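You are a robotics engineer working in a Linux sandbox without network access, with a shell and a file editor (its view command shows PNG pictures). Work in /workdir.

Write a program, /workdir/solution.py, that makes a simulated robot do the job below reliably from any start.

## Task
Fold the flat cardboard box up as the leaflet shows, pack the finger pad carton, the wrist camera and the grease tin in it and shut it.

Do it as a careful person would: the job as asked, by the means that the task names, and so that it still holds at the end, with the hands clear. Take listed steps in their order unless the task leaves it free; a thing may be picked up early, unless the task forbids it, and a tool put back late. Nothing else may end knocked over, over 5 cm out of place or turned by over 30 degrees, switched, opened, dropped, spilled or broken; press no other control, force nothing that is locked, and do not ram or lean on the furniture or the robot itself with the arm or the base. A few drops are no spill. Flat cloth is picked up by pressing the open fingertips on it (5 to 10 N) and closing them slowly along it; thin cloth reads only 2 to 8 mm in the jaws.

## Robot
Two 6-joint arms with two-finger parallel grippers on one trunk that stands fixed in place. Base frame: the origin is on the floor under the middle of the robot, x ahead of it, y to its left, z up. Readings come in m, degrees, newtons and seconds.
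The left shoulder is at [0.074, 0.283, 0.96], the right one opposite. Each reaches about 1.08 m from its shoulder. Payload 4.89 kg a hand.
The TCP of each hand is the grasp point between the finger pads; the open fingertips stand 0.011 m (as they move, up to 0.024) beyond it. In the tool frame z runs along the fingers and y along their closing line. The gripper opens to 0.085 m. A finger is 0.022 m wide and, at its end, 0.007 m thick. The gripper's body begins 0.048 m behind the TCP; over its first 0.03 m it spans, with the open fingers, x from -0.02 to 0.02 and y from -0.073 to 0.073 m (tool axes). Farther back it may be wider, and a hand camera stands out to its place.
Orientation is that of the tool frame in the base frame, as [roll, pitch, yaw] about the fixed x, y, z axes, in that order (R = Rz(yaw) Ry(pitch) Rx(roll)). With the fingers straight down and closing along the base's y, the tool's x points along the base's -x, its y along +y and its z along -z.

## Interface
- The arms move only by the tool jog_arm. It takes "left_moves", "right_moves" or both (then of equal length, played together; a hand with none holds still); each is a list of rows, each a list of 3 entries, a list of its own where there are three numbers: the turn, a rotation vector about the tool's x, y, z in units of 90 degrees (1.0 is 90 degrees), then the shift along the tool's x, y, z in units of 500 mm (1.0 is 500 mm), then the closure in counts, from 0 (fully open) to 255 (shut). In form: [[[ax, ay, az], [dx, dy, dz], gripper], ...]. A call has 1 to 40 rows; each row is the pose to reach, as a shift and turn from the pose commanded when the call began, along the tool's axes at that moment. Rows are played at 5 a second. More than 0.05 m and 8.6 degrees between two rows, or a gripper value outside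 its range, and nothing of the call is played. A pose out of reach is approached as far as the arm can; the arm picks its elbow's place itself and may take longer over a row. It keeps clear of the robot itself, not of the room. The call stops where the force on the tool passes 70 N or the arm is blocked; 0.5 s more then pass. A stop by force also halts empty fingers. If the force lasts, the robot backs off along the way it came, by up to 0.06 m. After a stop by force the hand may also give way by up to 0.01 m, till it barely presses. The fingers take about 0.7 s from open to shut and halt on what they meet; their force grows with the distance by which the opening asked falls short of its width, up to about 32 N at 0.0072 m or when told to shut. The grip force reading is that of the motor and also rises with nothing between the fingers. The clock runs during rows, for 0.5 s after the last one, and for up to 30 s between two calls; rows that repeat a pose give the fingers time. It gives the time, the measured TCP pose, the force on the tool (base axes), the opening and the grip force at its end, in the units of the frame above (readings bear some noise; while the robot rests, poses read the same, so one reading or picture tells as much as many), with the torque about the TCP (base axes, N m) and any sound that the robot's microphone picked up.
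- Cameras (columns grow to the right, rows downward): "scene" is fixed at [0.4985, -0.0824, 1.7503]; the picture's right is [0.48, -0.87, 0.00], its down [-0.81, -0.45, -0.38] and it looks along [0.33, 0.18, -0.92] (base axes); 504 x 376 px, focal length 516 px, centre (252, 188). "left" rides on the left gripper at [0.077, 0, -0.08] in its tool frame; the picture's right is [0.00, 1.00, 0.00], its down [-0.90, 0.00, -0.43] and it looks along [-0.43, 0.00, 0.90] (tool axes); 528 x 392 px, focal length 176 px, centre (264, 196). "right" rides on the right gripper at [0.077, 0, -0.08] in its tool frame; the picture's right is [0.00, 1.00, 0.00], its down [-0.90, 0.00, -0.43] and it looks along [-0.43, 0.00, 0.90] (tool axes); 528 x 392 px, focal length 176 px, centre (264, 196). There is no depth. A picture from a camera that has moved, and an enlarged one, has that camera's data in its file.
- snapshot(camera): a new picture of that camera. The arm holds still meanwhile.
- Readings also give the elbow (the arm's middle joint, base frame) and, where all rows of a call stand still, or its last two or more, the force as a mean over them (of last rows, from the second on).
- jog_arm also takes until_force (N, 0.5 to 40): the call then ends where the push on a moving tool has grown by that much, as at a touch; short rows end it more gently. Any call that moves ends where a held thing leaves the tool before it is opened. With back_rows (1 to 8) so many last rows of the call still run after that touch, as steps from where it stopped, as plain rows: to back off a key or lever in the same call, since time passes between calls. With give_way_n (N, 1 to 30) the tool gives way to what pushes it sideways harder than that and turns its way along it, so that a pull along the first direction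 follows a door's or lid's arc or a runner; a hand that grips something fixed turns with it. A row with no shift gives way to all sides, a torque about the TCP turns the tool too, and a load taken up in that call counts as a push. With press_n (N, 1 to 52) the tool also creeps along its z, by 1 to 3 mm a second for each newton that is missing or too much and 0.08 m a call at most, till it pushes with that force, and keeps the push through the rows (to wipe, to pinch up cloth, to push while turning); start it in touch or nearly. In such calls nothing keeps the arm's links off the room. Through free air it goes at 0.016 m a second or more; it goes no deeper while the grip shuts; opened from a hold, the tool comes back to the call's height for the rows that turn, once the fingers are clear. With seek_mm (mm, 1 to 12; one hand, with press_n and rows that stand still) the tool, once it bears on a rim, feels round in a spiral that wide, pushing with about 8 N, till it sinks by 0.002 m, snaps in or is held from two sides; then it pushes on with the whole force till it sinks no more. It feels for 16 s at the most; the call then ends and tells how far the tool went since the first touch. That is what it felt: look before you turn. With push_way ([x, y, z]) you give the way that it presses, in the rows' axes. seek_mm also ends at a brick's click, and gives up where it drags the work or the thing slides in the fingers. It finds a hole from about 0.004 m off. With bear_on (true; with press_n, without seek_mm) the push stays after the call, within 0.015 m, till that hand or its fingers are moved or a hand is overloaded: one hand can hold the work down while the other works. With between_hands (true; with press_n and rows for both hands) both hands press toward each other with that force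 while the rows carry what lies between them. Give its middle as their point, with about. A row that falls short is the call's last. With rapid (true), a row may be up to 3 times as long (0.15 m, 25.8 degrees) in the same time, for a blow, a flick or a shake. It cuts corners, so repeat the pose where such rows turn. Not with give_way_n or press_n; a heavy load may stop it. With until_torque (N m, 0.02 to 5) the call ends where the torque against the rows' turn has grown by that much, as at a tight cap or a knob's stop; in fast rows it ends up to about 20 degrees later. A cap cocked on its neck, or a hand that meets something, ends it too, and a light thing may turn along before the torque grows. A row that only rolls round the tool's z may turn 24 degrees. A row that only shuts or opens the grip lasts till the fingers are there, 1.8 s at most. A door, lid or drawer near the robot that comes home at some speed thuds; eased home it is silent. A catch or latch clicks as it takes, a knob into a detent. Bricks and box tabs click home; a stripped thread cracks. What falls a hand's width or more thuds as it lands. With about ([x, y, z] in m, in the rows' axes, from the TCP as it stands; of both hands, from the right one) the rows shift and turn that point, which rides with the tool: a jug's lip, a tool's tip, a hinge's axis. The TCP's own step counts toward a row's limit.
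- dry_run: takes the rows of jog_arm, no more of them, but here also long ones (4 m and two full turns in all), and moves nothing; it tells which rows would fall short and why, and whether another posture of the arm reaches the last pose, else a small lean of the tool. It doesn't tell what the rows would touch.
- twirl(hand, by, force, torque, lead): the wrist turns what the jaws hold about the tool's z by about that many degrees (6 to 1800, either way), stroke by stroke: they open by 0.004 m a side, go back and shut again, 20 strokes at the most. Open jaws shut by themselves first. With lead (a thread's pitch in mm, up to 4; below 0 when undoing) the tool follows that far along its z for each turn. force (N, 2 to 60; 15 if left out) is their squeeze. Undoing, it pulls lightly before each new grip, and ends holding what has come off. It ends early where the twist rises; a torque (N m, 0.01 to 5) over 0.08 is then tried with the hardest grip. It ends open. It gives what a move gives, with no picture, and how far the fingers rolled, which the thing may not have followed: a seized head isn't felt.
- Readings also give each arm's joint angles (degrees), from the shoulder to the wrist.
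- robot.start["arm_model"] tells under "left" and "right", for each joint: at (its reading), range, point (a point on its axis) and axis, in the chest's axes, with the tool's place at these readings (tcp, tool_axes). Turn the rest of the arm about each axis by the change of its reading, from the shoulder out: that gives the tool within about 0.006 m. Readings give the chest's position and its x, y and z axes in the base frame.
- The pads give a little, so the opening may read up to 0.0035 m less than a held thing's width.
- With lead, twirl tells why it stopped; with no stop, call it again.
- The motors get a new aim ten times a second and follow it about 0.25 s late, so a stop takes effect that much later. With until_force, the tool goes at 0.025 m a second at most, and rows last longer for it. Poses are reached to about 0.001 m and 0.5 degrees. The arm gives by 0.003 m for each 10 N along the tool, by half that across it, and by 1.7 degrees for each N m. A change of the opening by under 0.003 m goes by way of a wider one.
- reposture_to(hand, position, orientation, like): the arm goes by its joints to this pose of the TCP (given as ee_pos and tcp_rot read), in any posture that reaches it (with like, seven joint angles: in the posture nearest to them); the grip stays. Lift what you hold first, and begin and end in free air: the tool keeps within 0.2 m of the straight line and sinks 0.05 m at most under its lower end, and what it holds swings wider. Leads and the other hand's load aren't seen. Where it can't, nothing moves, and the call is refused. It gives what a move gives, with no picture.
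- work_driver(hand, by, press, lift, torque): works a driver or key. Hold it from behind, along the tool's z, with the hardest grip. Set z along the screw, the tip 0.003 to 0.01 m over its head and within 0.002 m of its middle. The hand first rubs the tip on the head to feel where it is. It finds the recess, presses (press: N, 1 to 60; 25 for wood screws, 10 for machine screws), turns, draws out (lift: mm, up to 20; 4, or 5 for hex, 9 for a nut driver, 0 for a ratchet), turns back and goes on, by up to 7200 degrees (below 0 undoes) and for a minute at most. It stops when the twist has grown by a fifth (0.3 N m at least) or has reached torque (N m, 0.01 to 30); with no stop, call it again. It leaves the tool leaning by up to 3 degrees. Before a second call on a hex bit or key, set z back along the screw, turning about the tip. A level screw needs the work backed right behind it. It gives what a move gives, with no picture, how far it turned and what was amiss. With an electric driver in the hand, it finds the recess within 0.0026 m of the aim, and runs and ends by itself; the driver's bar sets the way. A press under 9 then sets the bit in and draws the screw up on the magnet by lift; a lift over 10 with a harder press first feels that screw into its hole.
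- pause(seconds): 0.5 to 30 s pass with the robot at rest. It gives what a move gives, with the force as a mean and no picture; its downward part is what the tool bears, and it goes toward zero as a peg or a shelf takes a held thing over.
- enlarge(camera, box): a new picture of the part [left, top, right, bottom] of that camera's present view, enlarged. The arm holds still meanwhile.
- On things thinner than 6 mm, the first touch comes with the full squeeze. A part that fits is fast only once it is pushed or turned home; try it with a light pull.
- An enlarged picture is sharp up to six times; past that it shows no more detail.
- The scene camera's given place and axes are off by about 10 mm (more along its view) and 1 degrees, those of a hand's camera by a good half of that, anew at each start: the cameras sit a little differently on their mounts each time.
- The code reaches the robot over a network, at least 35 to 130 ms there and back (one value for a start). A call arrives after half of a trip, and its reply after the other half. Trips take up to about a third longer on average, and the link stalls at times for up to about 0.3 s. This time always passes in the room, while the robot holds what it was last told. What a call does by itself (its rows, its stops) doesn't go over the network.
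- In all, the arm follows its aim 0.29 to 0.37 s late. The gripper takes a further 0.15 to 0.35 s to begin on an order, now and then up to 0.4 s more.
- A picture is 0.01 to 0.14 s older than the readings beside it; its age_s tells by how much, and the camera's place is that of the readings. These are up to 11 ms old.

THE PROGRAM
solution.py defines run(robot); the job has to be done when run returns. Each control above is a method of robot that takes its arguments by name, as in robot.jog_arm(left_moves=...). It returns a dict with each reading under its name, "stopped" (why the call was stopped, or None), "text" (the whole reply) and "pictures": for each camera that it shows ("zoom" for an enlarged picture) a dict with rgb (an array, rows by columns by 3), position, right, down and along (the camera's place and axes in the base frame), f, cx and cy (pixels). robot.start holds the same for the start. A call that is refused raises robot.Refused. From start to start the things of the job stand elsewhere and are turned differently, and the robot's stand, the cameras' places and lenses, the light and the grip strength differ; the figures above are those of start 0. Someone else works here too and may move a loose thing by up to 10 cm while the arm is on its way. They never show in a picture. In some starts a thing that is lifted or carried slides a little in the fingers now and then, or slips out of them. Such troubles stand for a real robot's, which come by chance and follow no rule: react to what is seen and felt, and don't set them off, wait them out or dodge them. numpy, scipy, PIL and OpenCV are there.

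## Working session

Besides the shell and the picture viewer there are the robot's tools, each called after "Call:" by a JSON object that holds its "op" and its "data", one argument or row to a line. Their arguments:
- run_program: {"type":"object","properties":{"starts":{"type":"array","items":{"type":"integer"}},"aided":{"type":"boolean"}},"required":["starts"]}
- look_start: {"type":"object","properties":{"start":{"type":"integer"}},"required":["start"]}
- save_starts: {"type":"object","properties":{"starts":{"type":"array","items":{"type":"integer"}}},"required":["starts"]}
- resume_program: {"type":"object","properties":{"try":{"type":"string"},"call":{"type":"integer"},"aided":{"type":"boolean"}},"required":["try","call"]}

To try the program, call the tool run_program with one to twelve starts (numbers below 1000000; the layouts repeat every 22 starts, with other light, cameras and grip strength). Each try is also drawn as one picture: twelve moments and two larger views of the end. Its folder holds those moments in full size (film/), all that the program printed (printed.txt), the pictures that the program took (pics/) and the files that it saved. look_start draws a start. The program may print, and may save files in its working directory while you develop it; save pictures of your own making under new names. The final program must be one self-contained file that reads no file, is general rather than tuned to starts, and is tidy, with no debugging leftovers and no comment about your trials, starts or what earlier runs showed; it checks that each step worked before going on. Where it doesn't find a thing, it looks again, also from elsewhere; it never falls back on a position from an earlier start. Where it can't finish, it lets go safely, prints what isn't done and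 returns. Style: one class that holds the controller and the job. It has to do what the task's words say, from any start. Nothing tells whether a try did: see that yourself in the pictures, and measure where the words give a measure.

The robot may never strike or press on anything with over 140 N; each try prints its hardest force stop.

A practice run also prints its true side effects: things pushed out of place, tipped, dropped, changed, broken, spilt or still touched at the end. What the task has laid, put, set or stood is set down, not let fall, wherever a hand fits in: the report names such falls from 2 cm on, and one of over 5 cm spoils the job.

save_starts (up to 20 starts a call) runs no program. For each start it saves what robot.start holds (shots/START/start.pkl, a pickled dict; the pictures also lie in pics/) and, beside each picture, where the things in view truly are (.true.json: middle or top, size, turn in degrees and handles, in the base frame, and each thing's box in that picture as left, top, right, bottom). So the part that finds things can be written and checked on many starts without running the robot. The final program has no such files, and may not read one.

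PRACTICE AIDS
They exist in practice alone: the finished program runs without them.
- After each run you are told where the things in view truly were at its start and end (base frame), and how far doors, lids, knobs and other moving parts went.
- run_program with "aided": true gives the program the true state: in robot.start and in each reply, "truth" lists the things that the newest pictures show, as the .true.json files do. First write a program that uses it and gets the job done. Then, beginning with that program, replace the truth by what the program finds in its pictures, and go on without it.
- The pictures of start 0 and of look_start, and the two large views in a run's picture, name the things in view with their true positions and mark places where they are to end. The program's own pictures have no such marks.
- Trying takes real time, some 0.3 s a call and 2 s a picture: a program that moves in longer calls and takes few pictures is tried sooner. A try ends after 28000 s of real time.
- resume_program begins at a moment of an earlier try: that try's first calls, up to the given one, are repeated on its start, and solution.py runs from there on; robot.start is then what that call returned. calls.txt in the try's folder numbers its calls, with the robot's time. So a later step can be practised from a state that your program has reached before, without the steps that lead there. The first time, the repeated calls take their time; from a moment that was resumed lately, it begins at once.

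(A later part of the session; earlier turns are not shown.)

```bash
cd /workdir && cat src/10_init.py && cat src/30_plan.py
```

```text
class BoxPacker:
    """The controller of both arms and the job. A step that cannot go on raises RuntimeError."""

    def __init__(self, robot):
        self.robot = robot
        self.reading = robot.start
        self.aim = {hand: self.tcp(hand) for hand in HANDS}
        self.width = {hand: WIDE for hand in HANDS}
        self.astray = list(HANDS)                # the hands that do not stand back, the last one moved first
        self.tries = Counter()                   # how often each step was begun
        self.clicks = 0                          # the clicks heard since the front wall was last raised
        self.mounts = {camera: np.zeros(6) for camera in ('scene',) + HANDS}
        self.place = None                        # the box's x, y and yaw
        self.bends = {}                          # the angle at which each bent crease rests
        self.worked = []                         # the creases that were bent since the last look
        self.seated = False                      # whether the front wall's tabs are all the way down
        self.things = dict.fromkeys(THINGS)      # where the things lie that are still to pack
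        self.packed = {}                         # the corners of what the others cover of the box's floor
        self.table = None                        # the corners of the table top
        self.easel = np.zeros(GRID.shape[:2])    # the height of the leaflet's easel over each cell
        self.ball = None                         # where the tennis ball lies in its dish
        self.clutter = np.zeros(GRID.shape[:2])  # the height of all else that stands on the table
        self.room = None                         # the distance to the nearest obstacle, by level and cell

    # ------------------------------------------------------------ moving

    def tcp(self, hand):
        rotation = Rotation.from_euler('xyz', self.reading[f'{hand}_tcp_rot'], degrees=True)
        return pose(self.reading[f'{hand}_ee_pos'], rotation.as_matrix())

    def body(self, hand):
        return arm_body(hand, self.tcp(hand), self.reading[f'{hand}_opening'])[:2]

    def force(self, hand):
        """The force on a hand, in the box's frame."""
        return np.array(self.reading[f'{hand}_ft_force']) @ lying(self.place)[:3, :3]

    def placed(self, waypoints):
        """Waypoints of the box's frame in the base frame."""
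        return [(lying(self.place) @ frame, width) for frame, width in waypoints]

    def move(self, hand, waypoints, step=0.04, **options):
        """Plays waypoints (TCP pose, opening) in rows of at most `step`. Tells whether a touch ended them."""
        rows, last = [], self.aim[hand]
        for frame, width in waypoints:
            rows += [(between, width) for between in glide(last, frame, step)]
            last = frame
        self.astray = [hand] + [other for other in self.astray if other != hand]
        while rows:
            played, rows, moves = rows[:40], rows[40:], []
            for frame, width in played:
                change = np.linalg.inv(self.aim[hand]) @ frame
                moves.append([(Rotation.from_matrix(change[:3, :3]).as_rotvec(degrees=True) / 90).tolist(),
                              (change[:3, 3] / 0.5).tolist(), float(255 * np.clip(1 - width / WIDE, 0, 1))])
            self.reading = self.robot.jog_arm(**{f'{hand}_moves': moves}, **options)
            self.clicks += ''.join(re.findall('heard:.*', self.reading['text'])).count('click')
            self.aim[hand], self.width[hand] = played[-1]
            stop = self.reading['stopped'] or ''
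            if stop or options or np.linalg.norm(self.reading[f'{hand}_ft_force']) < 2:
                self.aim[hand] = self.tcp(hand)
            if 'as much as was asked' in stop:
                return True
            if 'left the tool' in stop:
                row = re.search(r'row (\d+)', stop)
                unplayed = played[min(int(row[1]), len(played)) - 1 if row else -1:]
                return self.move(hand, unplayed + rows, step, **options)
            if stop:
                raise RuntimeError(stop)
        return False

    def follow(self, hand, waypoints, step=0.01, **options):
        return self.move(hand, self.placed(waypoints), step, **options)

    def grip(self, hand, width):
        self.move(hand, [(self.aim[hand], width)] * 3)

    @contextmanager
    def opening_after(self, hand, width):
        """Lets go of the box in the end whatever happens, so that the hand never rises with it."""
        try:
            yield
        finally:
            self.grip(hand, width)

    def press(self, hand, force, shift=np.zeros(3)):
        """Presses straight down, and keeps it up while the other hand works."""
        frame = pose(shift) @ self.aim[hand]
        self.move(hand, [(frame, self.width[hand])] * 7, press_n=force, bear_on=True, push_way=(-frame[2, :3]).tolist())

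    def hover(self, hand, waypoint, height):
        """Goes to a height over a waypoint of the box, and makes sure that the box is still there."""
        self.travel(hand, *self.placed([shifted(waypoint, height * Z)]))
        self.look_closely()

    def touch(self, hand, waypoint):
        """Sets the fingertips on the box."""
        self.hover(hand, waypoint, 0.07)
        self.follow(hand, [shifted(waypoint, 0.009 * Z)], 0.015)
        if not self.follow(hand, [shifted(waypoint, -0.006 * Z)], 0.002, until_force=4):
            raise RuntimeError('the fingers do not feel the box')

    def hold(self, hand, waypoint, force):
        """Holds the box down, without pushing it sideways."""
        self.touch(hand, waypoint)
        self.press(hand, force)
        sideways = np.multiply(self.reading[f'{hand}_ft_force'], (1, 1, 0))
        if np.linalg.norm(sideways) > 4:
            self.press(hand, force, 0.0002 * sideways)

    def margin(self, hand, poses, width):
        """For TCP poses: the least distance to an obstacle or to the limits of reach, and the arm's balls."""
        centres, radii, slack = arm_body(hand, poses, width)
        over_table = (centres[..., 2] - radii)[..., 6:].min(-1) - TABLE
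        return np.minimum.reduce([slack, (self.room_at(centres) - radii).min(-1), over_table + 0.005]), (centres, radii)

    def free_margin(self, hand, poses, width, airborne=True, load=None):
        """The margin with the other arm where it is now and, for the `airborne` poses, with the box as well.

        An airborne load must also clear everything, and stay over the table in case it slips."""
        margin, balls = self.margin(hand, poses, width)
        points = carry(lying(self.place), panel_points(self.bends, 0.03))
        box = points, np.full(len(points), 0.015)
        aloft = gap(*balls, *box)
        if load:
            points = carry(poses, load.points)
            aloft = np.minimum.reduce([aloft, gap(points, np.full(len(load.points), 0.005), *box),
                                       self.room_at(points).min(-1) - 0.005, inset(self.table, poses[:, :3, 3])])
        return np.minimum.reduce([margin, gap(*balls, *self.body(OTHER[hand])), np.where(airborne, aloft, 1)])

    def route(self, hand, start, goal, width=0.0, load=None, least=-0.004):
        """A way from one pose to another (up, across and down) with a margin of at `least` so much, or None."""
        base = ARM_BASE[hand]
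        ends = np.array([start, goal])
        inward = unit((base - ends[:, :3, 3]) * (1, 1, 0))
        rolls = np.degrees(np.arctan2(np.cross(inward, ends[:, :3, 0])[:, 2], (inward * ends[:, :3, 0]).sum(1)))
        centre = 12 * np.sign(base[1])  # the middle of the last joint's range
        roll = ((rolls - centre + 180) % 360 - 180 + centre).mean()
        inward = unit(inward.sum(0))
        radius = np.linalg.norm((base - ends[:, :3, 3])[:, :2], axis=1).mean()
        width, heights = (load.span, CARRY_HEIGHTS) if load else (width, FREE_HEIGHTS)
        best, best_score = None, -np.inf
        for pull, aside, height in itertools.product((None, 0, 0.12, -0.1, 0.25), (0, 15, -15), heights):
            if pull is None and aside:
                continue
            over = [pose(Z * np.clip(TABLE + height - end[2, 3], 0, 0.26)) @ end for end in ends]
            if pull is not None:
                way = turn(Z, aside) @ inward
                middle = (base - way * (radius - pull)) * (1, 1, 0) + Z * max(TABLE + height, min(ends[:, 2, 3]))
                over.insert(1, pose(middle, tool(turn(Z, roll) @ way, 15 * (radius - pull > 0.7), way)))
            corners = [start] + over + [goal]
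            legs = [glide(a, b, 0.025) for a, b in zip(corners, corners[1:])]
            airborne = np.repeat([False] + [True] * (len(legs) - 2) + [False], [len(leg) for leg in legs])
            margins = self.free_margin(hand, np.array([start] + sum(legs, [])), width, np.append(False, airborne), load)
            from_ends = np.minimum(np.arange(len(margins)), np.arange(len(margins))[::-1])
            at_ends = min(margins[0], margins[-1])
            score = (margins - np.minimum(0.012, at_ends + 0.002 * from_ends)).min()
            if score > best_score and margins.min() > min(least, at_ends - 0.006):
                best, best_score = corners[1:], score
            if score > -0.003:
                break
        return best

    def park(self, hand):
        """Takes an empty hand out of the other's way, to its own side."""
        goal = pose(ARM_BASE[hand] + (0.4, 0, 0.14), tool(-X))
        away = np.linalg.norm((goal - self.aim[hand])[:3, 3]) > 0.01
        if away and (route := self.route(hand, self.aim[hand], goal, self.width[hand], least=0.004)):
            self.move(hand, [(frame, self.width[hand]) for frame in route])

    def travel(self, hand, waypoint, load=None):
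        """Goes to a waypoint through free air, and makes sure of being there. An idle hand makes way if need be."""
        goal, width = waypoint
        start = self.aim[hand]
        find_route = partial(self.route, hand, start, goal, max(width, self.width[hand]), load)
        if (route := find_route()) is None and OTHER[hand] not in self.astray:
            self.park(OTHER[hand])
            route = find_route()
        if route is None:
            raise RuntimeError(f'the {hand} hand has no clear way')
        self.move(hand, [(route[0], self.width[hand])] + [(frame, width) for frame in route[1:-1]])
        self.move(hand, [waypoint] * 2, 0.02)
        self.move(hand, [waypoint])
        miss = np.linalg.inv(goal) @ self.tcp(hand) - np.eye(4)
        if np.linalg.norm(miss[:3, 3]) > 0.004 or np.abs(miss[:3, :3]).max() > 0.04:
            self.move(hand, [(frame, width) for frame in route[-2::-1] + [start]])
            raise RuntimeError(f'the {hand} hand did not get where it should')

    def lift_clear(self, hand):
        """Takes a hand that is down at the work straight up, or back along its fingers if there is more room so."""
        start = self.aim[hand]
        rise = TABLE + 0.12 - start[2, 3]
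        if rise > 0.01:
            goals = np.array([pose(way * rise / way[2]) @ start for way in (Z, -start[:3, 2])])
            margins = np.minimum(self.free_margin(hand, goals, self.width[hand], False), 0.005)
            self.move(hand, [(goals[np.argmax(margins)], self.width[hand])], 0.02)

    # ------------------------------------------------------------ making room

    def rate(self, ways, places):
        """For each place of the box, the margin of the roomiest way (ample ones rate alike) and that way's number."""
        frames, known = lying(places), {}
        best, chosen = np.full(len(places), -0.03), np.zeros(len(places), int)

        def posed(hand, waypoint):
            key = hand, waypoint[0].tobytes(), waypoint[1]
            if key not in known:
                margin, (centres, radii) = self.margin(hand, frames @ waypoint[0], waypoint[1])
                known[key] = margin, np.float32(centres), np.float32(radii)
            return known[key]

        for number, (_, phases) in enumerate(ways):
            margin = np.full(len(places), AMPLE)
            for waypoints, hand in itertools.product(phases, HANDS):
                for waypoint in waypoints[hand]:
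                    margin = np.minimum(margin, posed(hand, waypoint)[0])
            for waypoints in phases:
                if 'backed' in waypoints:
                    margin = np.minimum(margin, inset(self.table, carry(frames, [waypoints['backed']])[:, 0]) - 0.02)
                for left, right in itertools.product(waypoints['left'], waypoints['right']):
                    better = margin > best + 0.002
                    if better.any():
                        (_, centres, radii), (_, others, other_radii) = posed('left', left), posed('right', right)
                        between = gap(centres[better], radii, others[better], other_radii)
                        margin[better] = np.minimum(margin[better], between)
            better = margin > best + 0.002
            best[better], chosen[better] = margin[better], number
        return best, chosen

    def standing(self, places):
        """How well the box stands at places: its distance from obstacles, and from tipping off the table."""
        frames = lying(places)
        clear = self.room_at(carry(frames, panel_points(self.bends, 0.02))).min(-1)
        bearing = [(x, y, 0) for x in (-0.07, 0.07) for y in (-0.07, 0.07)] + [(0, -0.12, 0), (0, 0.2, 0)]
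        return clear, inset(self.table, carry(frames, bearing)).min(-1)

    def make_room(self, steps):
        """Gives a way not yet tried for the first step. If the step lacks room, or has failed twice where the box
        lies, the box is slid to where it has room, and as many of the later steps as can be. A box with things in it
        is not slid, so packing needs room for all."""
        ways, needed = steps[0].ways, len(steps) if len(steps) <= len(THINGS) + 2 else 1
        elsewhere = needed == 1 and self.tries[steps[0].name] in (3, 5, 7)
        for _ in range(3):
            now = min(self.rate(step.ways, [self.place])[0][0] for step in steps[:needed])
            if self.packed or now > 0.004 and not elsewhere:
                break
            if not self.slide_for(steps, needed, min(now + 0.004, 0.009), 0.05 * elsewhere):
                break
            elsewhere = False
            self.look()
        (margin,), (chosen,) = self.rate(ways, [self.place])
        if margin < -0.008:
            raise RuntimeError('there is no room for it')
        return ways.pop(chosen)[0]

    def slide_for(self, steps, needed, least_margin, least_shift):
        """Slides the box to a place with room for the first `needed` steps; tells whether there is one.

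        The flat blank can only be pressed and drawn along, which does not turn it."""
        sides = [name for name in ('near side', 'far side') if self.is_bent(name, 60)]
        offsets = np.arange(-0.3, 0.31, 0.02)
        shifts = lattice(offsets, offsets, np.arange(-48, 49, 8) if sides else [0])
        lengths = np.linalg.norm(shifts[:, :2], axis=1)
        places = self.place + shifts[(lengths >= least_shift) & (lengths < 0.3)]
        places = places[inset(self.table, places) > 0.08]
        clear_now, borne_now = self.standing([self.place])
        for t in (1, 0.15, 0.3, 0.5, 0.75):
            clear, borne = self.standing(self.place + t * (places - self.place))
            places = places[(clear >= min(0.015, clear_now[0] - 0.005 + 0.02 * t))
                            & (borne >= min(0, borne_now[0] + 0.02 * t))]
        effort = np.linalg.norm((places - self.place) * (1, 1, 0.003), axis=1)
        margins, served = np.full(len(places), AMPLE), np.zeros(len(places))
        alive = np.arange(len(places))
        for number, step in enumerate(steps):
            margin = self.rate(step.ways, places[alive])[0]
            keep = margin > (least_margin if number < needed else 0.008)
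            alive, margin = alive[keep], margin[keep]
            margins[alive], served[alive] = np.minimum(margins[alive], margin), number + 1
            alive = alive[margins[alive] > 0.008] if number >= needed - 1 else alive
            if not len(alive):
                break
        slides = self.slide_ways(sides)
        order = np.argsort(effort - 0.1 * served - 15 * margins)
        for place in places[order[served[order] >= needed][:60]]:
            track = np.linspace(self.place, place, 9)
            room = [self.free_margin(hand, pose(rise * Z) @ lying(track) @ frame, width, False).min()
                    for hand, _, (frame, width) in slides for rise in (0, 0.08)]
            room = np.reshape(room, (-1, 2)).min(1)
            if max(room) > 0.005:
                self.slide(*slides[np.argmax(np.minimum(room, AMPLE))], track)
                return True
        return False

    def slide_ways(self, sides):
        """Ways to take hold of the box (hand, side, waypoint): by one of the standing `sides`, else on its floor."""
        spots = [(name, PANELS[name][2] * 0.0925 + 0.03 * Z, (-Y, Y)) for name in sides]
        spots = spots or [(None, CARD * Z, (-X, Y, X, -Y))]
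        points = panel_points(self.bends)
        return [(hand, side, waypoint) for lean in (0, -15, 15, -28) for side, spot, cameras in spots for hand in HANDS
                for waypoint in clear_of(points, [tip(spot, tool(camera, lean, camera), 0.056) for camera in cameras])]

    def slide(self, hand, side, waypoint, track):
        """Takes the box along a track of places, gripping a side or else pressing the open fingertips on it."""
        if side:
            self.hover(hand, waypoint, 0.05)
            if self.follow(hand, [waypoint], until_force=4):
                raise RuntimeError('the fingers came down on the box')
            self.grip(hand, 0.0)
            self.expect({side: max(self.bends[side], 82)})
        else:
            self.touch(hand, waypoint)
            self.press(hand, 10)
        held = np.linalg.inv(lying(self.place)) @ self.aim[hand]
        pressing = {} if side else {'press_n': 10, 'push_way': (-held[2, :3]).tolist()}
        with self.opening_after(hand, waypoint[1]):
            self.move(hand, [(frame @ held, self.width[hand]) for frame in lying(track[1:])], 0.012, **pressing)
        self.place, self.astray = track[-1], [hand, OTHER[hand]]
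```

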